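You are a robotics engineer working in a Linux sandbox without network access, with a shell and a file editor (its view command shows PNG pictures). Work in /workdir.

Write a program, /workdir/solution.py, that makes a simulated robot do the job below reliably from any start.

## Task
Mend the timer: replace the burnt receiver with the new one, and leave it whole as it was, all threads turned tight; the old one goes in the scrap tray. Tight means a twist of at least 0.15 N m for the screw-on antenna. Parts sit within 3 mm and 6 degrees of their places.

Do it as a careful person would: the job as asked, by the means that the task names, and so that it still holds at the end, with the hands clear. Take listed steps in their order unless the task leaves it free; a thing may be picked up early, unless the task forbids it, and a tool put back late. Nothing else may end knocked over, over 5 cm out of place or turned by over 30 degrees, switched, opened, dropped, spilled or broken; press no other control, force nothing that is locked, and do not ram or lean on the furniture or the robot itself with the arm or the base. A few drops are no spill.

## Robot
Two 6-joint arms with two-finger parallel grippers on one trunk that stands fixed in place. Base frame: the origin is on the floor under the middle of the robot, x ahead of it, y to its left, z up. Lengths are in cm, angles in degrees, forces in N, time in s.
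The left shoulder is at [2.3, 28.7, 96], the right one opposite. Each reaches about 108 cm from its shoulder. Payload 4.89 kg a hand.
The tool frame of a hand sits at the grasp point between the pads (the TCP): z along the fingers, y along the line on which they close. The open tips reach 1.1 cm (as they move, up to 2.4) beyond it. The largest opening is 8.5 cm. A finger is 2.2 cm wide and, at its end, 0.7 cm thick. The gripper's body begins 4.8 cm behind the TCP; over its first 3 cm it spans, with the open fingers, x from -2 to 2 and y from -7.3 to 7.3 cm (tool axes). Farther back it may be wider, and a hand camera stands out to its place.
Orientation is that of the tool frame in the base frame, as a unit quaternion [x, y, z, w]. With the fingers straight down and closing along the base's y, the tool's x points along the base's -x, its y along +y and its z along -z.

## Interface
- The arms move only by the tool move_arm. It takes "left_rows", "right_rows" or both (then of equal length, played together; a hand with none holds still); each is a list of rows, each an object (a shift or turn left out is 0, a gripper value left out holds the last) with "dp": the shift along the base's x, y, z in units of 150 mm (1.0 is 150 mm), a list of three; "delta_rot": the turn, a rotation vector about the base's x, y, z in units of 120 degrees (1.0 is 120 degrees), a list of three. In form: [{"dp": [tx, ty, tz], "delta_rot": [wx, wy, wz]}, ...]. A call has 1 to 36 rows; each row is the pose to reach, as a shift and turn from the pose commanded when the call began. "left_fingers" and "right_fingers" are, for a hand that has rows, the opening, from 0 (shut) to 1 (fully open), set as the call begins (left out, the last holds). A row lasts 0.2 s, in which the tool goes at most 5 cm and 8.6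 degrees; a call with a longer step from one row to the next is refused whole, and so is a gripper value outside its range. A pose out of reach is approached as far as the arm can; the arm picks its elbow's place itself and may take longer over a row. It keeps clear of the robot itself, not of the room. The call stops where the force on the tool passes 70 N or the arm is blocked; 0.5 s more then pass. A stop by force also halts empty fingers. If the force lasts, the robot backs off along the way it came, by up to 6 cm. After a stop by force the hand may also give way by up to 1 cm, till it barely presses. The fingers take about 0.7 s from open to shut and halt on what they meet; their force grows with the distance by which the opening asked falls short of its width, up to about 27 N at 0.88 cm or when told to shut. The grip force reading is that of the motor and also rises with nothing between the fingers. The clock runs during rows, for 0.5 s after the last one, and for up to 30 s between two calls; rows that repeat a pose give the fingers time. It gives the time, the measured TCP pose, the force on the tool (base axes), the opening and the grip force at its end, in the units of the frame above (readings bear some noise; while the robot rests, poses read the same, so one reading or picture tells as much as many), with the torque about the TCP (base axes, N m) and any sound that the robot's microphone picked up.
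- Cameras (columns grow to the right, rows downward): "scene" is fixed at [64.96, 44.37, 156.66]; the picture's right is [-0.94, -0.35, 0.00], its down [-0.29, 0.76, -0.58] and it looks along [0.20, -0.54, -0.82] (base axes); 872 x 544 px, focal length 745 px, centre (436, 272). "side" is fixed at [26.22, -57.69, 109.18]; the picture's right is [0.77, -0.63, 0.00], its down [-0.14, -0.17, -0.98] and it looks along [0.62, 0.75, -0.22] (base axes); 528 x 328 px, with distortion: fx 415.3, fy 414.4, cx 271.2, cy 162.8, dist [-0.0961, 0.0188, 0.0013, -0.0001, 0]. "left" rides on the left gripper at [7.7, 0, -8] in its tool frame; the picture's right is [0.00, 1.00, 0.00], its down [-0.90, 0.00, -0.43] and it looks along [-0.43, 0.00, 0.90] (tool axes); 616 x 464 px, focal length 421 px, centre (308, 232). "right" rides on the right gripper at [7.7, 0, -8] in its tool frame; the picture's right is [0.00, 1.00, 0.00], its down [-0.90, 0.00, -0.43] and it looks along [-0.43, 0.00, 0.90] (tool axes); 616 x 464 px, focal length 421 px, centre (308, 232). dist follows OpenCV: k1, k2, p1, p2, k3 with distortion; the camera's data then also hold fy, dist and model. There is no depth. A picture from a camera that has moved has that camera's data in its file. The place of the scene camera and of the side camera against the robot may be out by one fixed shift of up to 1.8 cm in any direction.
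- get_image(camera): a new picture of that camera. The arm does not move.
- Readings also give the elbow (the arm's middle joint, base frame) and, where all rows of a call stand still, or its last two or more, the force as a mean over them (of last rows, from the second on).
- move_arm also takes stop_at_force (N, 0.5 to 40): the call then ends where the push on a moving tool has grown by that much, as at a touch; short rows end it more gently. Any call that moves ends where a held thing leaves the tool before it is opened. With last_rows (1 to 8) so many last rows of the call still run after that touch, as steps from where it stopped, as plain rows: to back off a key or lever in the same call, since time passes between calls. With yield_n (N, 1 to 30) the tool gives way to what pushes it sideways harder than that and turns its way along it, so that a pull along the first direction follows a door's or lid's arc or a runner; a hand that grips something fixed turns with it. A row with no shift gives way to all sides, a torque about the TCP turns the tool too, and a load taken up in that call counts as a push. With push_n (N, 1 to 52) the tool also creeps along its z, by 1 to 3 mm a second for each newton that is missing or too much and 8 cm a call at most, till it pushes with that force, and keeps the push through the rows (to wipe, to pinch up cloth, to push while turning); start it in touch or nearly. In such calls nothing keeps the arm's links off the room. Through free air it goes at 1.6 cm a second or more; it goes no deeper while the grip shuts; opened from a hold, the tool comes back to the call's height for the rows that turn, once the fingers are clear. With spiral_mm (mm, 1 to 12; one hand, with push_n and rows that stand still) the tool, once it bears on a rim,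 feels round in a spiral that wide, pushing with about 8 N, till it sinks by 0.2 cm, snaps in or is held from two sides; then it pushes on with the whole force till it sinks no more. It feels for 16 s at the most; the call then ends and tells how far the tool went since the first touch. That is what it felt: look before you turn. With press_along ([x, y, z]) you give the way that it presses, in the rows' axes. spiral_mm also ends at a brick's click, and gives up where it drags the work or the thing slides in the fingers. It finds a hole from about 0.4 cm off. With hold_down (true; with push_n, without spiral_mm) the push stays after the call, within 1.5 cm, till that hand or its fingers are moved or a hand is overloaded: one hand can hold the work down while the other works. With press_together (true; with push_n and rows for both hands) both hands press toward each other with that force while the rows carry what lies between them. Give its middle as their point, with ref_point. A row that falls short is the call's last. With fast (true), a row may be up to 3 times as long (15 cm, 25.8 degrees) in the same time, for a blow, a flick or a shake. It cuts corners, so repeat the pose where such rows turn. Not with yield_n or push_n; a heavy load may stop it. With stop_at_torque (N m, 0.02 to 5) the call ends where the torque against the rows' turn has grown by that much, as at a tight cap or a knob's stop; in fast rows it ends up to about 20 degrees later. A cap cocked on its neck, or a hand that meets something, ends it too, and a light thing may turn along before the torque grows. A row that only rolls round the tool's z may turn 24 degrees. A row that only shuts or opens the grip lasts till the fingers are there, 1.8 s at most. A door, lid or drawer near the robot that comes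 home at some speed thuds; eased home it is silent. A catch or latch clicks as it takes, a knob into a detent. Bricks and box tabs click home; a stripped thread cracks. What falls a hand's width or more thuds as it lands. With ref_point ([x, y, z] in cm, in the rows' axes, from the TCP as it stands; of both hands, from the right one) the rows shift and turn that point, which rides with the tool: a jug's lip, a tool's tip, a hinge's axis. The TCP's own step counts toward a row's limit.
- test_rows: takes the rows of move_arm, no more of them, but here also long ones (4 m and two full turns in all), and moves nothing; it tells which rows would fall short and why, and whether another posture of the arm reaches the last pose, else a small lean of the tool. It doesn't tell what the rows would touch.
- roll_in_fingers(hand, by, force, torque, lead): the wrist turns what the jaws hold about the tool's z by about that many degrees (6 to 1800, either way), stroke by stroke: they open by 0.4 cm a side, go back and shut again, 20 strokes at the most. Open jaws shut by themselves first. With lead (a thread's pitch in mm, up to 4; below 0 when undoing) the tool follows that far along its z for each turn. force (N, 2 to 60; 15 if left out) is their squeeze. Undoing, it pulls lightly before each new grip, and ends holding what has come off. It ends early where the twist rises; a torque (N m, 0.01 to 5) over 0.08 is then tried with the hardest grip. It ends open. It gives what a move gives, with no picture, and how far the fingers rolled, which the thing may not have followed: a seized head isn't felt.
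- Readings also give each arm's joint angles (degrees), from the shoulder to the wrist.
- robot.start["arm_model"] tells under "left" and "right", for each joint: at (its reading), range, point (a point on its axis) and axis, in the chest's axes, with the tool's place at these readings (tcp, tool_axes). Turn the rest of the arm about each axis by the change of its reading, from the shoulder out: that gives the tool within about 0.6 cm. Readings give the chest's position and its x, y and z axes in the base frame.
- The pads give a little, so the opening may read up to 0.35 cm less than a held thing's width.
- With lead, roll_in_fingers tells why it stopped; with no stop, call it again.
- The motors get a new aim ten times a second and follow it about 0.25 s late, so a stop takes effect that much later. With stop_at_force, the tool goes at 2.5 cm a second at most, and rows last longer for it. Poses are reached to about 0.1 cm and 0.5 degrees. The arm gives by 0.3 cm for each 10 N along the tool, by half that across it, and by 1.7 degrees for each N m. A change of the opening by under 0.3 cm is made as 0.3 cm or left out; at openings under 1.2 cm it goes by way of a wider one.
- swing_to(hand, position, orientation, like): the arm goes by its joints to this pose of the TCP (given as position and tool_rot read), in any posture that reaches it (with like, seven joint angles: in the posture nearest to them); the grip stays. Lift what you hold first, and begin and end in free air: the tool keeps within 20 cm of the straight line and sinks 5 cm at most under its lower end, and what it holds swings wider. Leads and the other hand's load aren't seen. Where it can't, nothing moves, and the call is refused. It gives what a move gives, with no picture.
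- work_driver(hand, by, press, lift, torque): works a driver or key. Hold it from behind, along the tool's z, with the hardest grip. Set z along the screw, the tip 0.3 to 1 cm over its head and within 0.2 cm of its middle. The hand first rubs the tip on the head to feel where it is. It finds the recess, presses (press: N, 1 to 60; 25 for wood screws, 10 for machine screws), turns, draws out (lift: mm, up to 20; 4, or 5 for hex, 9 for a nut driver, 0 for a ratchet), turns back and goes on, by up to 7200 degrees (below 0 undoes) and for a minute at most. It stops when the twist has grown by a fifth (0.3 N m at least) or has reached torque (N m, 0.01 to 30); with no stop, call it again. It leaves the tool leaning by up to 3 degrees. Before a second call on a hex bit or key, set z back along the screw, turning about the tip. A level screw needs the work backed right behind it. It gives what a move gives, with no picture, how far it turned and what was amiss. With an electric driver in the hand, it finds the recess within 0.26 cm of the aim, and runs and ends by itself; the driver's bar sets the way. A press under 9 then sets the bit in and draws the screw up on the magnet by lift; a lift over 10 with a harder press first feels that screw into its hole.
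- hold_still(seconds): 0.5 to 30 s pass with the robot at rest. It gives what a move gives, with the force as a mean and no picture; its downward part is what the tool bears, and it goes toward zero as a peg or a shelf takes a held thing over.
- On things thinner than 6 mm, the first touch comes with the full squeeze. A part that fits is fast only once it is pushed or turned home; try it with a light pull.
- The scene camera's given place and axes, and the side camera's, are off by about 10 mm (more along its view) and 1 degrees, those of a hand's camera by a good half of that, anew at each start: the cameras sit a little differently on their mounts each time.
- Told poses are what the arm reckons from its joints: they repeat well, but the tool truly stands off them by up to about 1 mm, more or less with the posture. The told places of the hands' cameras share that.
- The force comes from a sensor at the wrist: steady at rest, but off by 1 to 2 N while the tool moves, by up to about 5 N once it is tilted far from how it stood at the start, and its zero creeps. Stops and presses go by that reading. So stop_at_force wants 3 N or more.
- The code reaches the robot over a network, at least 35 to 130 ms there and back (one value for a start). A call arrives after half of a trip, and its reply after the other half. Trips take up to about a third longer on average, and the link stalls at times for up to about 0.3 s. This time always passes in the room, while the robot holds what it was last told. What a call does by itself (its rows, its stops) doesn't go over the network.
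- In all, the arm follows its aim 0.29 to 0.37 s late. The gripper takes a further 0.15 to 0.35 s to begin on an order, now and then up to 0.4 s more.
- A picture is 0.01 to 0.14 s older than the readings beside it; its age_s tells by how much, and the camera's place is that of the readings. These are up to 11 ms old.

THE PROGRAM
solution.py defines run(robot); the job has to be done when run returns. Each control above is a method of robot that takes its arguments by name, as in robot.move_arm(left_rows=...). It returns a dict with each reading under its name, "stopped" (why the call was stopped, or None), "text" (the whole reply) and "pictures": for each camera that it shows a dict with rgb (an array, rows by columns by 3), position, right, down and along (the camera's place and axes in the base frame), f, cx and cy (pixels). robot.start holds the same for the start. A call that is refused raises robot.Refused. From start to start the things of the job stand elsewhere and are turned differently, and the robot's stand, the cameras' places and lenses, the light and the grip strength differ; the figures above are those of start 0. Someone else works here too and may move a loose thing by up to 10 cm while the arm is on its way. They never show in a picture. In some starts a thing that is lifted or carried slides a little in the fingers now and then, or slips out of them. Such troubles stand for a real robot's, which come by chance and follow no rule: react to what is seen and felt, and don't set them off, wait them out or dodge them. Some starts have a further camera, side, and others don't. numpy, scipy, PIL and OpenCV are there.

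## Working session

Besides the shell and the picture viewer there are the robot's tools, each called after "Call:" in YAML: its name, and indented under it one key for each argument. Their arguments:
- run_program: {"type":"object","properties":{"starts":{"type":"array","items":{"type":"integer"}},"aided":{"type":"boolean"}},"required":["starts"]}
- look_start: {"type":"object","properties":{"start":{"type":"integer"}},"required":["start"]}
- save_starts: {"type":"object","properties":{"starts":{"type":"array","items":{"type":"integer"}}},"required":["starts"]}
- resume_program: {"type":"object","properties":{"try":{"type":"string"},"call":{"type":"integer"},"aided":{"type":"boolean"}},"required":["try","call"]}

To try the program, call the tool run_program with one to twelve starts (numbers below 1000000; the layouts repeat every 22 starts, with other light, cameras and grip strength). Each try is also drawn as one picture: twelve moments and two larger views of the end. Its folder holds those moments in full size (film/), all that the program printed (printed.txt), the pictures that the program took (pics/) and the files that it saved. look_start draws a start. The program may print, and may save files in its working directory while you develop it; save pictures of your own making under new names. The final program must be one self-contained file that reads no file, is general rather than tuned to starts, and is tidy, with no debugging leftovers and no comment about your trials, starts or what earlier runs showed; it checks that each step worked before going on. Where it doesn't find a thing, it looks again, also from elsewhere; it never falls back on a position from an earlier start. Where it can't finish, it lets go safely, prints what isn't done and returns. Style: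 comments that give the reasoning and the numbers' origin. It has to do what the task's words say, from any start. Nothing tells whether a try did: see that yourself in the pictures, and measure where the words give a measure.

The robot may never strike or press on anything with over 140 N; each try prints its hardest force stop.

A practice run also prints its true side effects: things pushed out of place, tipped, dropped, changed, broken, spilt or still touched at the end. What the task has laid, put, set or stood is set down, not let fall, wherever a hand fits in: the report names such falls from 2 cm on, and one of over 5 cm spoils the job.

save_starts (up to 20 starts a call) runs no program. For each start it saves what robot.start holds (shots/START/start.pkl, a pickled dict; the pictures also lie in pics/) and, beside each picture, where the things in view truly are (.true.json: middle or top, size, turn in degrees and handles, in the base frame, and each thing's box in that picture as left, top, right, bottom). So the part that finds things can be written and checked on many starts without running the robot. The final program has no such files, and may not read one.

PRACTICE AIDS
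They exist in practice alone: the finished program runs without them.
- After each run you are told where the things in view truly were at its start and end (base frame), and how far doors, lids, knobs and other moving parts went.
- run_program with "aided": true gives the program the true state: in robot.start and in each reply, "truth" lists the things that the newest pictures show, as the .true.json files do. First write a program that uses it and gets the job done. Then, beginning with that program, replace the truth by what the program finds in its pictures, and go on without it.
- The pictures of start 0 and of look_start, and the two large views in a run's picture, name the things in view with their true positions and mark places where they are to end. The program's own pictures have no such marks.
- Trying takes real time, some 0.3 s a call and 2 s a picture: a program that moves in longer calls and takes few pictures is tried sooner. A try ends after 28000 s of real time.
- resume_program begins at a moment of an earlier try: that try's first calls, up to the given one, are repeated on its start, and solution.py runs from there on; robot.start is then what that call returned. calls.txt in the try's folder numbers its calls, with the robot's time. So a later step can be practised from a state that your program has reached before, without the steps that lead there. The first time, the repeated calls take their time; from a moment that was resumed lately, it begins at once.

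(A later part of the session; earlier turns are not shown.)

```bash
cd /workdir/dev && sed -n 1,420p job.py
```

```text
# ---------------------------------------------------------------- room
def hand_boxes(opening):
    """Fingers, gripper body (as told), wrist, camera and cable plug (as the pictures show) in the tool frame."""
    rest = [((-2, -7.3, -7.8), (2, 7.3, -4.8)), ((-4.2, -4.5, -24), (4.2, 4.5, -7.8)),
            ((4, -2, -12), (10, 2, -7.2)), ((-7, -2.5, -13), (-3, 2.5, -8.5))]
    return finger_boxes(opening) + [(np.array(low, float), np.array(high, float)) for low, high in rest]


def skin(low, high, wider=0.3, gap=0.5):
    """Points on the top and the sides of a box, which is widened since a finger's corner fits between them."""
    low, high = np.subtract(low, [wider, wider, 0]), np.add(high, [wider, wider, 0])
    x, y, z = np.meshgrid(*(np.linspace(a, b, 2 + int((b - a) / gap)) for a, b in zip(low, high)), indexing="ij")
    outer = np.ones(x.shape, bool)
    outer[1:-1, 1:-1, :-1] = False
    return np.c_[x[outer], y[outer], z[outer]]


# The timer's base with its board, its two flanges and the stud.
TIMER_SKIN = np.concatenate([skin((-2.8, -7.9, 0), (2.8, 7.9, 2.1)), skin((-1.2, -10.2, 0), (1.2, 10.2, 0.5)),
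                             skin((-0.3, -0.3, 2.1), (0.3, 0.3, STUD_TOP), 0)])
# The good receivers count as wider than they are, so that no pad rubs along their edges.
GOOD_SKIN = skin(CARD.low - [0.45, 0, 0], CARD.high + [0.45, 0, 0], 0)
# The tray is hollow between its walls.
TRAY_SKIN = skin(TRAY.low, TRAY.high)
TRAY_SKIN[(np.abs(TRAY_SKIN[:, :2]) < TRAY.high[:2] - 0.75).all(1), 2] = TRAY_FLOOR
NOWHERE = np.zeros((0, 3))


def near(a, b, within):
    """Whether two poses have their feet this close together and their axes within 8 degrees."""
    return np.linalg.norm((a - b)[:3, 3]) < within and a[:3, 2] @ b[:3, 2] > 0.99


def spun(places, stances=(np.eye(4),), step=30):
    """(cost, pose) for each stance at each (cost, place), turned every way."""
    return [(cost, place @ frame([0, 0, 0], turn(UP, yaw)) @ stance)
            for cost, place in places for stance in stances for yaw in range(0, 360, step)]


# ---------------------------------------------------------------- the job
class Job:
    """What is known of the scene, and the steps that change it."""

    def __init__(self, robot):
        self.robot = robot
        readings = dict(robot.start)
        self.arms = [Arm(robot, name, readings) for name in ("left", "right")]
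        # An idle hand waits close before its own shoulder, where the other arm can reach across in front of it.
        self.homes = {arm: frame([arm.base[0] + 30, arm.base[1], arm.p[2] - 5], DOWN) for arm in self.arms}
        self.able = []                      # the arms that reach the timer and whose cameras are calibrated
        self.things = self.antenna, self.cover, self.burnt, self.card, self.holder, self.tray = things()
        self.timer = self.map = self.slot = None         # the timer's frame, the bare table, the burnt one's slot
        self.missed = []                    # poses of the hand at which a grip has failed since the last good one

    table = property(lambda self: self.timer[2, 3])
    facing = property(lambda self: heading(self.timer[:3, 0]))

    def on_timer(self, arm, height, along=0.0):
        """A place on the timer as this arm has measured it; with no arm, good enough for planning."""
        return (arm.timer if arm else self.timer) @ frame([0, along, height])

    def socket(self, arm=None):
        return self.on_timer(arm, SEAT_CARD, self.slot)

    def holding(self, thing):
        return next((arm for arm in self.arms if arm.held is thing), None)

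    def standing(self, but=None):
        """The things whose places are known and that no hand holds."""
        return [thing for thing in self.things if thing.known and thing is not but and not self.holding(thing)]

    # ------------------------------------------------------------ getting about
    def over(self, arm, pose, extra=0.0):
        """The pose raised till the hand and its load, even if that slides, pass 1.3 cm over the timer and all else."""
        top = max([self.table + STUD_TOP] + [thing.points[:, 2].max() for thing in self.standing()])
        lowest = apply(pose, np.concatenate([corners(*box) for box in hand_boxes(0)]))[:, 2].min()
        if arm.held:
            lowest = min(lowest, apply(pose @ arm.hold, arm.held.shape.at)[:, 2].min() - arm.purchase)
        return arm.leaned(raised(pose, max(0, top + 1.3 + extra - lowest)))

    def rise_clear(self, arm):
        if self.timer is not None and self.over(arm, arm.aim)[2, 3] > arm.aim_p[2] + 0.3:
            arm.go(self.over(arm, arm.aim), step=2.5, rest=0)

    def send_home(self, arm):
        if np.linalg.norm(arm.aim_p - self.homes[arm][:3, 3]) > 1:
            self.rise_clear(arm)
            arm.go(self.homes[arm], step=4, rest=0)

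    def travel(self, arm, pose, opening=None, roughly=False):
        """Up, across and down to a pose, with the other arm out of the way; roughly, as near as the arm gets."""
        for other in self.arms:
            if other is not arm:
                self.send_home(other)
        far = (np.linalg.norm(pose[:2, 3] - arm.aim_p[:2]) > 1.5
               or np.linalg.norm(rotvec(pose[:3, :3] @ arm.aim_R.T)) > 20)
        if opening:
            self.rise_clear(arm)                         # there is no room to open the fingers among the receivers
        # A load that is swung round hangs lower on the way than at either end.
        swing = arm.held.shape.high[1] / 2 if arm.held and pose[:3, 2] @ arm.aim_R[:, 2] < 0.8 else 0
        via = [self.over(arm, end, swing) for end in (arm.aim, pose) if far]
        via = [point for point, end in zip(via, (arm.aim, pose)) if point[2, 3] > end[2, 3] + 0.3]
        there = arm.go(*via, pose, step=2.5 if arm.held else 4, opening=opening)
        if arm.readings["stopped"] or not (there or roughly):
            raise Astray(f"the {arm.name} arm did not get where it should")

    def viewpoint(self, arm, target, yaw, tilt, distance):
        """The hand's pose for a picture of a point, with the point a little above the picture's middle."""
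        R = tool(yaw, tilt)
        eye = target - R @ arm.mount[:3, :3] @ unit([0, -0.08, 1]) * distance
        return arm.leaned(frame(eye - R @ arm.mount[:3, 3], R), target, 1.0)

    def look(self, arm, target, yaw=0, tilt=0, distance=22):
        """A picture of a point, from farther off if the hand would come within 1.5 cm of something (4 with a load).

        At 22 cm a pixel covers 0.05 cm, and the whole cover still fits in the picture.
        """
        for extra in range(0, 21, 2):
            pose = self.viewpoint(arm, target, self.facing + yaw, tilt, distance + extra)
            if self.overlap(arm, pose, WIDE_OPEN, self.obstacles()) < (-4 if arm.held else -1.5):
                break
        self.travel(arm, pose, None if arm.held else WIDE_OPEN, roughly=True)
        return arm.picture()

    def nearest_arm(self, point):
        return max(self.able, key=lambda arm: arm.slack(frame(point + UP * 10, DOWN)))

    # ------------------------------------------------------------ what is in the way
    def good_cards(self, arm=None):
        return [self.on_timer(arm, SEAT_CARD, y) for y in SLOTS if y != self.slot]

    def obstacles(self, but=None):
        """Points on everything that the hand has to keep off, but for one thing."""
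        points = [apply(self.timer, TIMER_SKIN)] + [apply(pose, GOOD_SKIN) for pose in self.good_cards()]
        points += [apply(thing.pose, TRAY_SKIN if thing is self.tray else skin(thing.shape.low, thing.shape.high))
                   for thing in self.standing(but)]
        return np.concatenate(points)

    def overlap(self, arm, pose, opening, obstacles):
        """How deep the hand at this pose would be in the table, the idle hand, the leaflet or an obstacle;
        below 0 it is clear."""
        boxes = np.array(hand_boxes(opening))
        points = apply(pose, np.where(corners([0, 0, 0], [1, 1, 1])[:, None], boxes[:, 1], boxes[:, 0]).reshape(-1, 3))
        wrist = arm.wrist_joints(pose)                   # the wrist's housings are about 6 cm in radius
        depths = [self.table - points[:, 2].min(), self.table + 6 - wrist[:, 2].min()]
        depths += [15 - np.hypot(*(wrist - self.homes[other][:3, 3]).T[:2]).min()    # the robot's own margin
                   for other in self.arms if other is not arm]
        if self.map:
            depths += [self.map.into_leaflet(points).max(), self.map.into_leaflet(wrist).max() + 6]
        close = apply(np.linalg.inv(pose), obstacles)
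        close = close[(np.abs(close - [1.5, 0, -10]) < [13, 12, 17]).all(1)][:, None]     # within 4 cm of the hand
        if len(close):
            depths.append(np.minimum(close - boxes[:, 0], boxes[:, 1] - close).min(2).max())
        return max(depths)

    def hardship(self, arm, thing, pose, grip, obstacles, limit=np.inf):
        """A cost for coming in to a thing at this pose, holding it and lifting it; inf if it can't be done
        for less than the limit.

        The hand stays within 60 degrees of upright and the last joint short of its stop. Reach that is nearly
        used up costs, since the arm then has no way to make up for a measurement, and so does a tight squeeze;
        the hand's boxes are generous by 0.15 cm, so that much overlap still passes.
        """
        pose = pose @ grip.pose
        if pose[2, 2] > -0.5 or limit <= 0:
            return np.inf
        slack = min(arm.slack(pose), arm.slack(raised(pose, thing.rise)))
        twist = abs(arm.twist(pose[:3, 3], pose[:3, :3]))
        cost, overlap = 6 * max(0, 3 - slack) + 0.02 * twist, -0.1
        if slack < -0.3 or twist > 165 or cost >= limit:
            return np.inf
        for back, opening in ((0, grip.opening), (0, grip.width), (4, grip.opening)):
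            overlap = max(overlap, self.overlap(arm, pose @ frame([0, 0, -back]), opening, obstacles))
            if overlap > 0.15 or cost + 25 * (overlap + 0.1) >= limit:
                return np.inf
        return cost + 25 * (overlap + 0.1)

    def choose(self, arm, thing, grip, goals, obstacles, limit=np.inf):
        """The easiest (cost, pose) among the (cost, pose) goals for a thing held this way."""
        best = (np.inf, None)
        for extra, goal in sorted(goals, key=lambda option: option[0]):
            if extra < limit:
                cost = extra + self.hardship(arm, thing, goal, grip, obstacles, limit - extra)
                if cost < limit:
                    limit, best = cost, (cost, goal)
        return best

    def plan(self, thing, grips, goals):
        """The easiest (arm, grip, goal) for taking a thing from where it is, in hand or not, to one of the goals.
        A grip that has just failed is dearer than any other that is to be had."""
        obstacles, limit, best = self.obstacles(thing), np.inf, (None, None, None)
        holder = self.holding(thing)
        for grip in grips:
            for arm in self.able:
                if holder:
                    cost = 0 if arm is holder and grip is arm.grip else np.inf
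                else:
                    cost = grip.cost + 40 * sum(near(thing.pose @ grip.pose, pose, 1) for pose in self.missed)
                    cost += self.hardship(arm, thing, thing.pose, grip, obstacles, limit - cost)
                if cost < limit:
                    onward, goal = self.choose(arm, thing, grip, goals, obstacles, limit - cost)
                    if goal is not None:
                        limit, best = cost + onward, (arm, grip, goal)
        return best

    def free_spots(self, thing, half_length, wanted, count=12, reserved=NOWHERE):
        """(cost, pose) for bare places near the timer, parallel to it, with `wanted` cm round the thing's axis.
        They lie before and beside the timer, since behind it stands the leaflet and the arms' reach ends."""
        grid = np.stack(np.meshgrid(np.arange(-24, 4.0), np.arange(-28, 29.0), [0.0]), -1).reshape(-1, 3)
        axis = apply(self.timer, grid[:, None] + np.outer(np.linspace(-half_length, half_length, 5), [0, 1, 0]))
        taken = cKDTree(np.r_[self.obstacles(thing), reserved][:, :2])
        room = np.minimum(self.map.room(axis), taken.query(axis[..., :2])[0]).min(1)
        cost = 8 * np.maximum(0, wanted - room) + 0.3 * np.linalg.norm(grid, axis=1)
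        cost[room < wanted - 3] = np.inf
        spots = []
        while len(spots) < count and np.isfinite(cost.min()):
            k = cost.argmin()
            spots.append((cost[k], self.timer @ frame(grid[k])))
            cost[np.linalg.norm(grid - grid[k], axis=1) < 3] = np.inf
        if not spots:
            raise Failed(f"there is no free place for the {thing.name}")
        return spots

    # ------------------------------------------------------------ finding things
    def hiding(self, but, arm):
        """What may stand between a camera and the thing it looks at."""
        return ([(thing.shape, thing.pose) for thing in self.things if thing.known and thing is not but]
                + [(CARD, pose) for pose in self.good_cards(arm)])

    def clouds(self, thing):
        """The points of the known things that have this thing's colour."""
        alike = [(CARD, pose) for pose in self.good_cards() if thing in (self.card, self.burnt)]
        if thing in (self.antenna, self.burnt, self.holder):
            alike += [(other.shape, other.pose) for other in (self.antenna, self.burnt, self.holder)
                      if other.known and other is not thing]
        return [apply(pose, shape.middle + 1.1 * (shape.at - shape.middle)) for shape, pose in alike]

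    def cover_guesses(self):
        """Where the cover may be: by the fixed cameras, then with the arms aside, then by the hands' cameras."""
        pictures = self.robot.start["pictures"]
        fixed = [name for name in ("scene", "side") if name in pictures]
        for name in fixed:
            yield from spot_cover(View(pictures[name]))[:1]
        for arm in self.arms:
            self.send_home(arm)
        for name in fixed:
            yield from spot_cover(View(self.robot.get_image(camera=name)["pictures"][name]))[:2]
        for arm in self.arms:
            for yaw in (0, -40, 40):
                arm.go(frame(self.homes[arm][:3, 3] + [16, 0, 5], tool(yaw, 15)))
                yield from spot_cover(arm.picture())[:2]
            self.send_home(arm)

    def survey(self, arm, sides):
        """Close pictures from all round, which calibrate this arm's camera, and wide ones of the table on the
        given sides (1 is left). Returns them, or none if they don't show the cover about where it was thought."""
        seat, views = self.on_timer(None, SEAT_COVER), []
        top = apply(seat, UP * 5.2)
        # As (target, yaw, tilt, distance). Only turns about different axes tell the camera's shift from the cover's.
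        wide = [(apply(self.timer, [-4, 13 * side, 0]), 0, 0, 42) for side in sides]
        close = [(top, -65 * sides[0], 12, 22), (top, 0, 32, 21), (top, 45 * sides[0], 5, 24), (top, 0, 3, 23)]
        arm.mount, misfit, sightings = arm.told_mount, np.inf, []
        for target, yaw, tilt, distance in wide[:1] + close + wide[1:]:
            if sightings and distance < 40:
                target = apply(seat, UP * 5.2)
            pose = self.viewpoint(arm, target, self.facing + yaw, tilt, distance)
            if arm.slack(pose) < 0.5 or pose[2, 2] > -0.65:
                continue
            if not views:
                # Until a hand's camera has confirmed the place, the hand stays above all that stands on the table.
                pose = arm.leaned(raised(pose, max(0, self.homes[arm][2, 3] - pose[2, 3])), target, 1.0)
            self.travel(arm, pose, WIDE_OPEN, roughly=True)
            views.append(arm.picture())
            # The earlier pictures are sighted anew too, since the guess gets better with each one.
            fits = [sight_cover(view, seat, 2.0 if sightings else 5.0) for view in views]
            sightings = [(view, seen) for view, (share, seen) in zip(views, fits) if share > 0.7]
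            if not sightings:
                return []
            seat, misfit = calibrate(arm, sightings, seat)
        if len(sightings) < 3 or misfit > 0.1:           # the parts have about 0.1 cm of play
            return []
        arm.timer = raised(seat, -SEAT_COVER)
        return views

    def find_timer(self):
        """Confirm a guess with each arm that gets near it; their wide pictures also map the table."""
        self.able = []
        for seat in self.cover_guesses():
            # The timer's x points to its back, away from the robot.
            if seat[:3, 0] @ seat[:3, 3] < 0:
                seat = seat @ frame([0, 0, 0], turn(UP, 180))
            self.timer, views = raised(seat, -SEAT_COVER), []
            self.antenna.pose, self.antenna.known = self.on_timer(None, SEAT_ANTENNA), True
            arms = [arm for arm in self.arms if arm.slack(frame(seat[:3, 3] + UP * 8, DOWN)) > -6]
            for arm in arms:
                side = 1 if arm.name == "left" else -1
                seen = self.survey(arm, [side] if len(arms) == 2 else [side, -side])
                if seen:
                    views += seen
                    self.able.append(arm)
                    self.timer = arm.timer
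            if self.able:
                break
            self.timer, self.antenna.known = None, False
        else:
            raise Failed("the timer was not found")
        self.cover.pose, self.cover.known = self.on_timer(None, SEAT_COVER), True
        self.antenna.pose = self.on_timer(None, SEAT_ANTENNA)
        self.map = TableMap(self.timer, views)
        if self.map.clear.max() < 6.5:                   # less bare table than the cover and the fingers need
            views += [self.overlook(place) for place in self.districts()]
            self.map = TableMap(self.timer, views)
        for thing in (self.tray, self.holder):
            found = [thing.standing_at(view, spot, self.table) for view in views if view.camera[2, 3] > self.table + 30
                     for spot in thing.patches(view, self.table + 0.6, self.clouds(thing)) if self.on_table(spot)]
            if found:
                share, thing.pose = likeliest(found)
                thing.known = share > 0.6

    def on_table(self, point):
        """Whether a point lies over the timer's own table, not the one beside it, and is no drawing on the leaflet."""
        x, y, _ = apply(np.linalg.inv(self.timer), point)
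        return -26 < x < 20 and abs(y) < 33 and self.map.into_leaflet(point) < 1.5

    def track(self, arm, thing, view, leeway=0.0):
        """Measure a thing anew where it was last seen. A receiver is placed more exactly by what holds it."""
        if thing is self.burnt and near(thing.pose, self.socket(), 0.5):
            self.measure_board(arm, [view])
            thing.pose = self.socket(arm)
        elif thing is self.card and self.holder.known and near(thing.pose, raised(self.holder.pose, HOLDER_CARD), 0.5):
            thing.pose, thing.known = None, False
            self.track(arm, self.holder, view)
            thing.pose, thing.known = raised(self.holder.pose, HOLDER_CARD), True
        else:
            shape, others = thing.shape, self.hiding(thing, arm)
            if len(outline(shape, thing.pose, view, others)[0]) < 15:
                return                                   # it is hidden from here
            starts = [thing.pose, slide(shape, view, thing.pose, 0.7, thing.blur, LEVEL[:2])[1]]
            # The two arms' heights differ by up to 0.2 cm, which only a large thing shows by its size.
            spread, reaches = [0.4, 0.4, 0.3 if shape.high[1] > 4 else 0.04, 0, 0, 4], (thing.blur + 1, 3, 2, 2)
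            share, pose = likeliest(fit(shape, [view], start, spread, reaches, others, LEVEL)[::-1] for start in starts)
            if share < thing.least - leeway:
                thing.known = False
                raise Astray(f"the {thing.name} is not where it was")
            thing.pose = pose

    def need(self, thing):
        """Look for a thing unless its place is known; the new receiver is first looked for in its holder."""
        if thing is self.card and thing.pose is None:
            self.find_in_holder()
        if not thing.known:
            self.find(thing)

    def find_in_holder(self):
        holder = self.holder
        self.need(holder)
        arm = self.nearest_arm(holder.middle)
        view = self.look(arm, holder.middle + UP * 2, 25, 0, 20)
        self.track(arm, holder, view)
        # The holder is square: the card in it tells which way its slot runs.
        poses = [holder.pose @ frame([0, 0, 0], turn(UP, yaw)) for yaw in (0, 90)]
        share, holder.pose = likeliest(
            (fit(CARD, [view], raised(pose, HOLDER_CARD), [0.15, 0.15, 0.1, 2, 2, 2], (4, 3, 2))[1], pose)
            for pose in poses)
        self.card.pose, self.card.known = raised(holder.pose, HOLDER_CARD), share > 0.5

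    def districts(self):
        """From 33 cm a picture spans about 45 by 35 cm, so pictures of these six places overlap and cover the table."""
        return [apply(self.timer, [x, y, 0]) for x in (-11, 2) for y in (-20, 0, 20)]

    def overlook(self, place, yaw=0):
        return self.look(self.nearest_arm(place), place, yaw, -12, 33)

    def leads(self, thing, yaw):
        """Points where wide views show a thing's colour, from where it was last seen outward."""
        last = self.timer[:3, 3] if thing.pose is None else np.r_[thing.middle[:2], self.table]
        away = lambda point: np.linalg.norm((point - last)[:2])
        tried = []
        for place in [last] + sorted(self.districts(), key=away):
            view = self.overlook(place, yaw)
            spots = sorted(filter(self.on_table, thing.patches(view, self.table + 1.5, self.clouds(thing))), key=away)
            for spot in spots[:4] + [last + UP * 1.5]:
                if all(np.linalg.norm(spot - other) > 2.5 for other in tried):
                    tried.append(spot)
                    yield spot

    def inspect(self, thing, spot, turned):
        """(share, pose) from close views of a spot. Tray and holder stay upright; all else may have tumbled."""
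        arm = self.nearest_arm(spot)
        look = lambda yaw, tilt: self.look(arm, spot + UP, yaw + turned, tilt, 20 + thing.shape.high[1])
        if not thing.grips:
            view = look(30, -5)
            patches = thing.patches(view, self.table + 0.6, self.clouds(thing)) or [spot]
            return thing.standing_at(view, min(patches, key=lambda patch: np.linalg.norm(patch - spot)), self.table)
        views = [look(50, 10), look(0, -20), look(-50, 10)]
        others = self.hiding(thing, arm) + [(SOCKETS, arm.timer)]
        share, pose = thing.lying_at(views, spot, arm.timer[2, 3], others, self.clouds(thing))
        if thing is self.cover:
            pose = which_way_up(views, pose, others)
        # What seems to be within 0.3 cm of the table lies on it.
        gap = apply(pose, thing.shape.at)[:, 2].min() - arm.timer[2, 3]
        return share, raised(pose, -gap) if abs(gap) < 0.3 else pose

    def find(self, thing):
        """Follow the leads till one is plainly the thing, or else take the likeliest. Clutter can match up to
        half of a shape's edges by chance; if nothing does better, all is looked at anew from other sides."""
        thing.known, found = False, [(0.0, None)]
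        for turned in (0, -25, 25):
            for lead in self.leads(thing, turned):
                found.append(self.inspect(thing, lead, turned))
                if found[-1][0] > 0.62:
                    break
            share, best = likeliest(found)
            if share > 0.52:
                break
        else:
            raise Failed(f"the {thing.name} was not found")
        # Of the poses that look the same, the one turned least from before is meant; the antenna's y is kept level.
```

```bash
cd /workdir/dev && sed -n 420,912p job.py
```

```text
        # Of the poses that look the same, the one turned least from before is meant; the antenna's y is kept level.
        before = self.timer if thing.pose is None else thing.pose
        toward = UP if thing is self.antenna else before[:3, 0]
        thing.pose = max((best @ frame([0, 0, 0], turn(UP, spin)) for spin in range(0, 360, thing.period)),
                         key=lambda pose: pose[:3, 0] @ toward)
        thing.known = True

    def measure_board(self, arm, views):
        """The sockets give the timer's place more exactly than the cover, which has 1 mm of play."""
        pose, share = fit(SOCKETS, views, arm.timer, [0.2, 0.2, 0.04, 0, 0, 0.5], (5, 3, 2, 2), self.hiding(None, arm))
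        if share > 0.4:
            arm.timer = pose

    def measure_hold(self, arm):
        """See how the held thing sits. Between flat pads it can only move in their plane, and it slides mostly
        downward; the camera sees that plane edge-on, so the other ways are given little freedom."""
        thing, view = arm.held, arm.picture()
        shape = COVER if thing is self.cover else thing.shape
        y = view.hand[:3, 1]
        level = unit(np.cross(y, UP))
        axes = np.c_[level, y, np.cross(level, y)]
        tries = []
        for drop in np.arange(-1.05, arm.purchase, 0.35):        # a fit finds its way from about 0.2 cm off
            pose, share = fit(shape, [view], frame(axes[:, 2] * -drop) @ view.hand @ arm.hold,
                              [0.08, 0.04, 0.25, 0.4, 1.2, 0.4], (6, 4, 2, 2), axes=axes)
            tries.append((share - 0.04 * abs(drop), pose))
        share, pose = likeliest(tries)
        if share > 0.3:
            thing.pose, arm.hold = pose, np.linalg.inv(view.hand) @ pose
        return view

    # ------------------------------------------------------------ taking and putting
    def pick(self, arm, thing, grip):
        """Close in on a thing in three stages, measuring it anew at each since it may be moved, and grip it."""
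        back = lambda by: thing.pose @ grip.pose @ frame([0, 0, -by])
        clear = 3.6 if grip.opening < 4 else thing.shape.high[2] + 1.5
        self.travel(arm, self.over(arm, back(clear)), grip.opening, roughly=True)
        if np.linalg.norm(arm.p - self.over(arm, back(clear))[:3, 3]) > 1:
            self.missed.append(back(0))
            raise Astray(f"the {arm.name} hand does not get over the {thing.name}")
        self.track(arm, thing, arm.picture())
        if arm.aim_p[2] > back(clear)[2, 3] + 1.5:
            arm.go(arm.leaned(back(clear)), step=2)
            self.track(arm, thing, arm.picture())
        try:
            arm.steer(back(0), step=0.8, stop_at_force=5)
            self.track(arm, thing, arm.picture(), 0.1)
            off = np.linalg.norm(back(0)[:3, 3] - arm.p)
            if off > 0.6:
                raise Astray(f"the fingers did not get round the {thing.name}")
            if off > 0.12:                               # poses are reached to 0.1 cm
                arm.steer(back(0), step=0.3, stop_at_force=5)
            # The pads give, so the opening reads 0 to 0.35 cm less than the width.
            if abs(arm.fingers(0) - grip.width + 0.15) > 0.4:
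                arm.fingers(grip.opening)
                raise Astray(f"the fingers did not shut on the {thing.name}")
        except Astray:
            thing.known = False
            self.missed.append(back(0))
            self.withdraw(arm, clear)
            raise
        self.take(arm, thing, grip)

    def take(self, arm, thing, grip):
        """Note what the shut fingers hold; they have squared it up between them."""
        hold = np.linalg.inv(arm.pose) @ thing.pose
        skew = np.cross(hold[:3, :3] @ grip.pose[:3, 1], [0, 1, 0])
        middle = apply(hold, thing.shape.middle)
        arm.hold = frame(middle * [1, 0, 1], Rotation.from_rotvec(skew).as_matrix()) @ frame(-middle) @ hold
        arm.held, arm.grip, arm.held_width = thing, grip, arm.width
        self.missed = []

    def withdraw(self, arm, by):
        """Back out along the fingers."""
        arm.go(arm.leaned(arm.aim @ frame([0, 0, -by]), slack=0.3), step=1.5)

    def lift(self, arm, by, limit):
        """Straight up, but never pulling harder than `limit` N."""
        return arm.go(arm.leaned(raised(arm.aim, by), slack=0.05), step=0.5, rest=0, stop_at_force=limit)

    def fetch(self, thing, grips, goals):
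        """Get a thing in hand with one of the grips, such that it can go to one of the goals; returns arm and goal.

        Where no grip suits both the way it lies and a goal, it is laid down another way first, up to three times.
        """
        for _ in range(6):
            if not self.holding(thing):
                self.need(thing)
                if len(self.missed) > 1 and self.make_room(thing):
                    continue
            usable, places = grips, goals
            for _ in range(4):
                arm, grip, place = self.plan(thing, usable, places)
                if arm:
                    break
                usable, places = thing.grips, self.rests(thing, usable, places)
            else:
                if self.holding(thing) or not self.make_room(thing):
                    break
                continue
            if not arm.held:
                self.pick(arm, thing, grip)
                if not self.lift(arm, thing.rise, thing.pull):
                    self.release(arm)
                    thing.known = False
                    raise Astray(f"the {thing.name} is stuck")
            if places is goals:
                return arm, place
            self.put(arm, places)
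        raise Failed(f"no hand can bring the {thing.name} to its place")

    def make_room(self, thing):
        """For a fallen thing that the hand can't get at: move the parked cover away, or else the thing itself."""
        cover = self.cover
        x, y, _ = apply(np.linalg.inv(cover.pose), thing.middle)
        # The cover's half width and an open finger with its knuckle come to 7.5 cm.
        if thing in (self.card, self.burnt) and np.hypot(x, max(abs(y) - 5.5, 0)) < 7.5:
            self.cover_off(thing.middle + corners([-4, -4, 0], [4, 4, 0], 5))
            return True
        return thing is not cover and thing.middle[2] < self.table + 2.5 and self.sweep(thing)

    def ways_out(self, thing, obstacles):
        """Straight slides, as shifts 1 cm apart, that bring a thing to more room on the table; the best first."""
        taken, lengths, ways = cKDTree(obstacles[:, :2]), np.arange(16.0), []
        for angle in range(0, 360, 15):
            way = np.outer(lengths, turn(UP, angle)[:, 0])
            points = thing.middle + way
            room = np.minimum(taken.query(points[:, :2])[0], -self.map.into_leaflet(points))
            # It may brush along what it lies against, but not run into anything, and it ends on bare table.
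            free = np.cumprod(room > min(room[0], 2.4) - 0.3) * (self.map.room(points) > 2)
            gain = free * (np.minimum(room, 7) - room[0] - 0.08 * lengths)
            if gain.max() > 0:
                ways.append((gain.max(), way[:gain.argmax() + 1]))
        return best_of(ways, len(ways))

    def sweep(self, thing):
        """Push a small thing that the fingers can't get round out into the open. False if there is no way."""
        obstacles = self.obstacles(thing)
        # Two fingertips 2 cm apart keep it on its way; in a narrow gap the side of the shut fingers has to do.
        pushers = [(2.0, yaw, tilt) for tilt in (0, -15, 15, -30, 30) for yaw in (0, 180)]
        pushers += [(0.0, yaw, tilt) for tilt in (0, -12) for yaw in (90, -90)]
        for way, (opening, yaw, tilt), arm in product(self.ways_out(thing, obstacles), pushers, self.able):
            ahead, R = unit(way[-1]), tool(heading(way[-1]) + yaw, tilt)
            tips = corners((-1.1, -opening / 2 - 0.7, 1.4), (1.1, opening / 2 + 0.7, tip_depth(opening))) @ R.T
            # The tips start 0.3 cm behind it and 0.2 cm over the table.
            start = thing.middle - tips.mean(0)
            start += ahead * ((thing.points @ ahead).min() - 0.3 - ((start + tips) @ ahead).max())
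            start[2] = arm.timer[2, 3] + 0.2 - tips[:, 2].min()
            pusher = Grip(frame(start, R), opening, opening, 0)
            if all(self.hardship(arm, thing, frame(shift), pusher, obstacles) < 25 for shift in way):
                back = pusher.pose @ frame([0, 0, -5])
                self.travel(arm, self.over(arm, back))
                arm.fingers(opening)
                if arm.go(back, step=1.5) and arm.steer(pusher.pose, step=0.8, stop_at_force=4):
                    arm.shift(way[-1], step=0.5, stop_at_force=5)
                thing.pose, thing.known = frame(arm.p - start) @ thing.pose, False
                self.missed = []
                self.withdraw(arm, 5)
                return True
        return False

    def places(self, thing):
        """(cost, pose) for all the ways to set a thing down on the bare table, with room for the hand round it."""
        if thing is self.cover:
            return (spun(self.free_spots(thing, 5.5, 6.5, 4), thing.stances[:1], 180)
                    + spun(self.free_spots(thing, 0, 7, 3), thing.stances[1:], 45))
        return spun(self.free_spots(thing, 0, 8, 3), thing.stances, 45)

    def rests(self, thing, grips, goals):
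        """Those of its places from which one of the grips takes a thing on to a goal, at the cost of both."""
        obstacles = self.obstacles(thing)
        ways = sorted(((grip.cost + self.choose(arm, thing, grip, goals, obstacles)[0], arm, grip)
                       for grip in grips for arm in self.able), key=lambda way: way[0])
        rests = []
        for cost, pose in self.places(thing):
            least = np.inf
            for onward, arm, grip in ways:
                if onward < least:
                    least = min(least, onward + self.hardship(arm, thing, pose, grip, obstacles, least - onward))
            rests.append((cost + least, pose))
        return rests

    def release(self, arm):
        """Open no wider than for taking the thing, and back out till the fingers are clear of it."""
        thing = arm.held
        arm.let_go(arm.grip.opening)
        self.withdraw(arm, thing.shape.high[2] + 1.5)

    def short_of(self, arm, goal, by):
        """Whether the held thing stands more than `by` cm over its goal, and has not just slid in the fingers."""
        gap = lambda: (arm.held.pose - goal)[2, 3]
        if gap() > by:
            self.measure_hold(arm)
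        return gap() > by

    def lower(self, arm, goal):
        """Lower the held thing till it bears on its place. False, and up again, if it bears too high."""
        aim = lambda: goal @ np.linalg.inv(arm.hold)
        self.travel(arm, arm.leaned(raised(aim(), 5.5)))
        self.measure_hold(arm)
        # It aims below its place so that the touch ends the move; 3.5 N is just over what the sensor can tell.
        arm.go(raised(aim(), -1.2), step=0.5, rest=0, stop_at_force=3.5)
        if self.short_of(arm, goal, 0.7):
            self.lift(arm, 2, 10)
            return False
        arm.held.pose = goal
        return True

    def put(self, arm, spots):
        """Set the held thing down on the best of the spots that proves free, and see that it stays."""
        thing = arm.held
        for _ in range(4):
            spot = self.choose(arm, thing, arm.grip, spots, self.obstacles(thing))[1]
            if spot is None:
                break
            if self.lower(arm, spot):
                self.release(arm)
                self.track(arm, thing, arm.picture())
                return
            spots = [other for other in spots if np.linalg.norm((other[1] - spot)[:3, 3]) > 6]
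        raise Failed(f"there is no free place for the {thing.name}")

    # ------------------------------------------------------------ the thread
    def grip_antenna(self, arm, twist):
        """A fresh grip on the mounted antenna, upright and on the stud's axis, with the last joint at `twist`."""
        place = apply(self.on_timer(arm, SEAT_ANTENNA), ANTENNA_GRIP.pose[:3, 3])
        arm.let_go(ANTENNA_LOOSE)
        arm.roll(twist - arm.twist(arm.aim_p, arm.aim_R), by=place - arm.aim_p)
        if abs(arm.fingers(0) - ANTENNA_GRIP.width) > 0.5:
            arm.fingers(ANTENNA_GRIP.opening)
            self.withdraw(arm, 5)
            self.antenna.known = False
            raise Astray("the fingers did not shut on the antenna")

    def follows_pull(self, arm):
        """Aim 0.3 cm higher, which the arm's give turns into 10 N if the thread holds; then that is taken back."""
        before = arm.p[2]
        arm.shift(UP * 0.3)
        if arm.p[2] - before > 0.18:
            return True
        arm.shift(UP * -0.3, rest=0)
        return False

    def catches(self, arm):
        """Whether the thread of the antenna, pressed on and turned a little, bears a pull."""
        arm.roll(-60, 15, stop_at_torque=0.12)
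        return not self.follows_pull(arm)

    def unscrew(self):
        """Ends with the antenna in hand. Its thread has about six turns of 1 mm. A stroke of 300 degrees fits in the
        last joint's range and follows the thread by 0.08 cm; 14 of them are twice what is needed."""
        antenna = self.antenna
        arm = max(self.able, key=lambda arm: arm.slack(self.on_timer(arm, SEAT_ANTENNA) @ ANTENNA_GRIP.pose))
        place = self.on_timer(arm, SEAT_ANTENNA) @ ANTENNA_GRIP.pose
        self.travel(arm, self.over(arm, place), ANTENNA_GRIP.opening)
        self.track(arm, antenna, arm.picture())
        if not arm.steer(place, step=0.8, stop_at_force=5):
            self.withdraw(arm, 5)
            antenna.known = False
            raise Astray("the fingers did not get round the antenna")
        for _ in range(14):
            self.grip_antenna(arm, -150)
            arm.roll(300, by=UP * 0.08)
            height = arm.p[2]
            if self.follows_pull(arm):
                # The thread ends 0.5 cm over the seat.
                foot = arm.timer[2, 3] + SEAT_ANTENNA + 0.5 + arm.p[2] - height
                antenna.pose = frame([*arm.p[:2], foot], arm.R @ DOWN)
                self.take(arm, antenna, ANTENNA_GRIP)
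                if self.lift(arm, antenna.rise, antenna.pull):
                    return
        arm.let_go(ANTENNA_GRIP.opening)
        raise Failed("the antenna does not come off")

    def tighten(self, arm):
        """Strokes till the twist rises, then steps of 4 degrees (0.04 N m each) to twice the 0.15 N m asked, which
        leaves room for the reading's error. True if that twist was felt."""
        for _ in range(14):
            self.grip_antenna(arm, 150)
            if arm.roll(-300, 15, UP * -0.08, stop_at_torque=0.12):
                continue
            if arm.twist(arm.p, arm.R) < -110:           # the steps need up to 52 degrees of the joint's range
                self.grip_antenna(arm, 0)
            twists = [0.0]
            while len(twists) < 14 and np.mean(twists[-2:]) < 0.3:     # a single reading is good to 0.05 N m
                arm.roll(-4)
                twists.append(arm.read("moment")[2])
            if np.mean(twists[-2:]) > 0.24:
                return True
        return False

    # ------------------------------------------------------------ the steps
    def antenna_mounted(self):
        """Whether it stands anywhere along its thread."""
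        if self.holding(self.antenna):
            return False
        self.need(self.antenna)
        return near(self.antenna.pose, self.on_timer(None, SEAT_ANTENNA + 0.3), 0.7)

    def antenna_off(self):
        antenna, cover = self.antenna, self.cover
        # The cover needs the best place, so the antenna keeps off it.
        places, obstacles = self.free_spots(cover, 5.5, 6.5), self.obstacles(cover)
        _, best = min((self.choose(arm, cover, grip, places, obstacles) for arm in self.able for grip in COVER_GRIPS),
                      key=lambda option: option[0])
        if best is None:
            raise Failed("there is no free place for the cover")
        spots = spun(self.free_spots(antenna, 0, 6, reserved=apply(best, skin(COVER.low, COVER.high))), step=90)
        if self.antenna_mounted():
            self.unscrew()
        self.put(self.fetch(antenna, antenna.grips, spots)[0], spots)

    def cover_off(self, reserved=NOWHERE):
        """Park it upright and, where the hand can, the same way round."""
        spots = self.free_spots(self.cover, 5.5, 6.5, reserved=reserved)
        spots += [(cost + 30, pose @ frame([0, 0, 0], turn(UP, 180))) for cost, pose in spots]
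        self.put(self.fetch(self.cover, self.cover.grips, spots)[0], spots)

    def see_board(self, arm):
        """Two pictures of the open timer, from sides on which the stud hides different things."""
        views = [self.look(arm, apply(arm.timer, UP * 3.5), yaw, tilt, 19) for yaw, tilt in ((20, -5), (0, 15))]
        self.measure_board(arm, views)
        return views

    def spot_burnt(self):
        """The burnt receiver is the one whose can is black instead of bright metal."""
        arm = self.nearest_arm(self.tray.middle if self.tray.known else self.timer[:3, 3])
        views = self.see_board(arm)
        top = corners((-0.9, -0.2, 3.8), (0.9, 0.2, 3.8), 4)
        tops = [apply(self.on_timer(arm, SEAT_CARD, y), top) for y in SLOTS]
        shine = [np.median([sample(view.smooth, view.project(points)) for view in views]) for points in tops]
        if min(shine) > 0.65 * np.median(shine):
            raise Astray("no receiver looks burnt")
        self.slot = SLOTS[int(np.argmin(shine))]
        self.burnt.pose, self.burnt.known = self.socket(arm), True

    def burnt_out(self):
        burnt, tray = self.burnt, self.tray
        self.find(tray)
        floor = raised(tray.pose, TRAY_FLOOR)
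        if not self.holding(burnt):
            self.need(burnt)
            if np.all(np.abs(apply(np.linalg.inv(floor), burnt.middle)) < [3.3, 4.1, 2]):
                return                                   # it lies between the tray's walls already
        arm, goal = self.fetch(burnt, burnt.grips, spun([(0, floor)], [np.eye(4)] + burnt.stances))
        self.travel(arm, self.over(arm, goal @ np.linalg.inv(arm.hold)))
        self.track(arm, tray, arm.picture(), 0.15)
        if not self.lower(arm, raised(tray.pose, TRAY_FLOOR) @ np.linalg.inv(floor) @ goal):
            tray.known = False
            raise Astray("the burnt receiver did not reach the tray's floor")
        # Set on its tongue, the card tips over against the opening fingers.
        arm.let_go(max(2.6, arm.grip.opening))
        self.withdraw(arm, 6)
        burnt.known, burnt.pose = False, goal
        view = self.look(arm, tray.middle, 0, -15, 22)
        self.track(arm, tray, view)
        inside = view.project(apply(tray.pose, corners((-3.1, -3.9, 1), (3.1, 3.9, 1), 20)))
        # Even on edge the card hides 2.5 of these 48 cm2 of red.
        if np.mean(sample(tray.mask(view).astype(np.float32), inside)) > 0.96:
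            raise Astray("the burnt receiver is not in the tray")

    def new_in(self):
        card = self.card
        arm, goal = self.fetch(card, card.grips, spun([(0, self.socket())], step=180))
        flip = np.linalg.inv(self.socket()) @ goal
        aim = lambda: self.socket(arm) @ flip @ np.linalg.inv(arm.hold)
        self.travel(arm, self.over(arm, aim()))
        # The tongue meets the socket 0.7 cm over its seat. Card and sockets are measured in the same picture, so
        # that the camera's error cancels. A push fit takes 6 to 30 N, and the press feels for 0.3 cm round.
        for height in (2.6, 1.1, 0.95):
            self.measure_board(arm, [self.measure_hold(arm)])
            arm.steer(raised(aim(), height), step=1, stop_at_force=5)
        arm.press(26, 3)
        snapped = "snap" in arm.readings.get("heard", "")
        if not snapped and self.short_of(arm, self.socket(arm), 0.5):
            self.lift(arm, 2, 12)
            raise Astray("the new receiver did not find its socket")
        self.release(arm)
        # It is home if it stands as low as the three good ones; without the snap it must do so very nearly.
        card.pose = self.socket(arm) @ flip
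        views = self.see_board(arm)
        fits = [fit(CARD, views, pose, [0.1, 0.1, 0.3, 2, 2, 1], (6, 4, 2, 2), self.hiding(card, arm)[:-3])
                for pose in [card.pose] + self.good_cards(arm)]
        card.pose, share = fits[0]
        proud = card.pose[2, 3] - np.median([pose[2, 3] for pose, _ in fits[1:]])
        card.known = share > 0.45
        if not card.known or proud > (0.25 if snapped else 0.08):
            raise Astray("the new receiver is not home")

    def cover_on(self):
        cover = self.cover
        # It is alike at both ends, but goes back the way round it was where that can be done.
        flips = [(30 * k, frame([0, 0, 0], turn(UP, 180 * k))) for k in (0, 1)]
        goals = [(cost, self.on_timer(None, SEAT_COVER) @ flip) for cost, flip in flips]
        arm, goal = self.fetch(cover, COVER_GRIPS, goals)
        seat = arm.timer @ np.linalg.inv(self.timer) @ goal
        aim = lambda: seat @ np.linalg.inv(arm.hold)
        self.travel(arm, self.over(arm, aim()))
        self.measure_hold(arm)
        if arm.purchase < 1:                             # by the fingertips it hangs askew, and a push pops it out
            self.empty(arm)
            raise Astray("the cover has slid nearly out of the fingers")
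        arm.steer(arm.leaned(raised(aim(), cover.rise - 0.3), slack=0.05), step=0.6, stop_at_force=5)
        # Rim and stud both engage in the last 0.8 cm. It has to end within 0.3 cm of its seat.
        if arm.steer(raised(aim(), 1.5), step=0.6, stop_at_force=5):
            self.measure_hold(arm)
            arm.steer(raised(aim(), 1.2), step=0.3, stop_at_force=5)
            arm.shift(UP * -1.7, step=0.3, stop_at_force=8)
            if self.short_of(arm, seat, 0.25):
                arm.press(10, 3)
        if self.short_of(arm, seat, 0.25):
            self.lift(arm, cover.rise - arm.p[2] + aim()[2, 3], cover.pull)
            raise Astray("the cover did not go down")
        self.release(arm)
        share, cover.pose = sight_cover(self.look(arm, apply(seat, UP * 5.2), 0, 3, 23), seat, 1.0)
        cover.known = share > 0.6
        ends = corners(COVER.low, COVER.high)
        if not cover.known or np.abs(apply(cover.pose, ends) - apply(seat, ends)).max() > 0.35:
            raise Astray("the cover is not seated")

    def antenna_on(self):
        antenna = self.antenna
        if self.antenna_mounted():                       # an attempt that went wrong is undone first
            self.unscrew()
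        arm, goal = self.fetch(antenna, ANTENNA_GRIPS, spun([(0, self.on_timer(None, SEAT_ANTENNA))], step=45))
        seat = frame(self.on_timer(arm, SEAT_ANTENNA)[:3, 3], goal[:3, :3])
        aim = lambda: seat @ np.linalg.inv(arm.hold)
        self.travel(arm, self.over(arm, aim()))
        # The stud's tip stands 0.8 cm over the seat.
        for height in (2.2, 1.3):
            self.measure_hold(arm)
            arm.steer(arm.leaned(raised(aim(), height), slack=0.05), step=0.5, stop_at_force=5)
        arm.steer(raised(aim(), -0.2), step=0.12, stop_at_force=8)
        if not self.catches(arm):
            arm.press(10, 5)                             # it has missed the stud, so it feels round for it
            if not self.catches(arm):
                self.lift(arm, antenna.rise, antenna.pull)
                raise Astray("the antenna's thread did not catch")
        arm.let_go(ANTENNA_LOOSE)
        arm.go(frame(arm.aim_p, tool(heading(-arm.aim_R[:, 0]))), rest=0)        # upright for the strokes
        tight = self.tighten(arm)
        arm.let_go(ANTENNA_GRIP.opening)
        self.withdraw(arm, 5)
        # A cocked thread would be tight too, but too high.
        views = [self.look(arm, apply(seat, UP * 2), yaw, 25, 20) for yaw in (25, -25)]
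        antenna.pose, share = fit(ANTENNA, views, seat, [0.1, 0.1, 0.4, 2, 2, 0], (8, 5, 3, 2, 2))
        antenna.known = share > 0.5
        if not (tight and antenna.known and antenna.pose[2, 3] - seat[2, 3] < 0.2):
            raise Astray("the antenna is not tight on its seat")

    def empty(self, arm):
        if arm.held:
            self.put(arm, self.places(arm.held))

    def persist(self, step):
        """Each step begins from wherever its things now are, so after a mishap it is simply begun anew.
        What has failed twice may be due to the grip, so from then on that is taken anew as well."""
        for attempt in range(8):
            try:
                for arm in self.arms if attempt > 1 else []:
                    self.empty(arm)
                return step()
            except (Astray, self.robot.Refused) as mishap:
                print(f"Again, since {mishap}.")
                last = mishap
        raise Failed(str(last))

    def leave(self):
        """Put down what is still in hand, at worst on whatever lies below it, and take the hands clear."""
        for arm in self.arms:
            with suppress(Astray, Failed, self.robot.Refused):
                self.empty(arm)
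            with suppress(Astray):
                if arm.held:
                    arm.shift(UP * (self.table - arm.p[2]), step=0.5, rest=0, stop_at_force=3.5)
                    self.release(arm)
            self.send_home(arm)


def run(robot):
    job = Job(robot)
    steps = [(job.find_timer, "finding the timer"), (job.antenna_off, "unscrewing the antenna"),
             (job.cover_off, "lifting off the cover"), (job.spot_burnt, "telling which receiver is burnt"),
             (job.burnt_out, "scrapping the burnt receiver"), (job.new_in, "plugging in the new receiver"),
             (job.cover_on, "putting the cover back"), (job.antenna_on, "screwing the antenna tight")]
    try:
        while steps:
            job.persist(steps[0][0])
            steps.pop(0)
        print("The timer is mended.")
    except Failed as why:
        print(f"Stopped, since {why}. Not done: {', '.join(name for _, name in steps)}.")
    job.leave()
```

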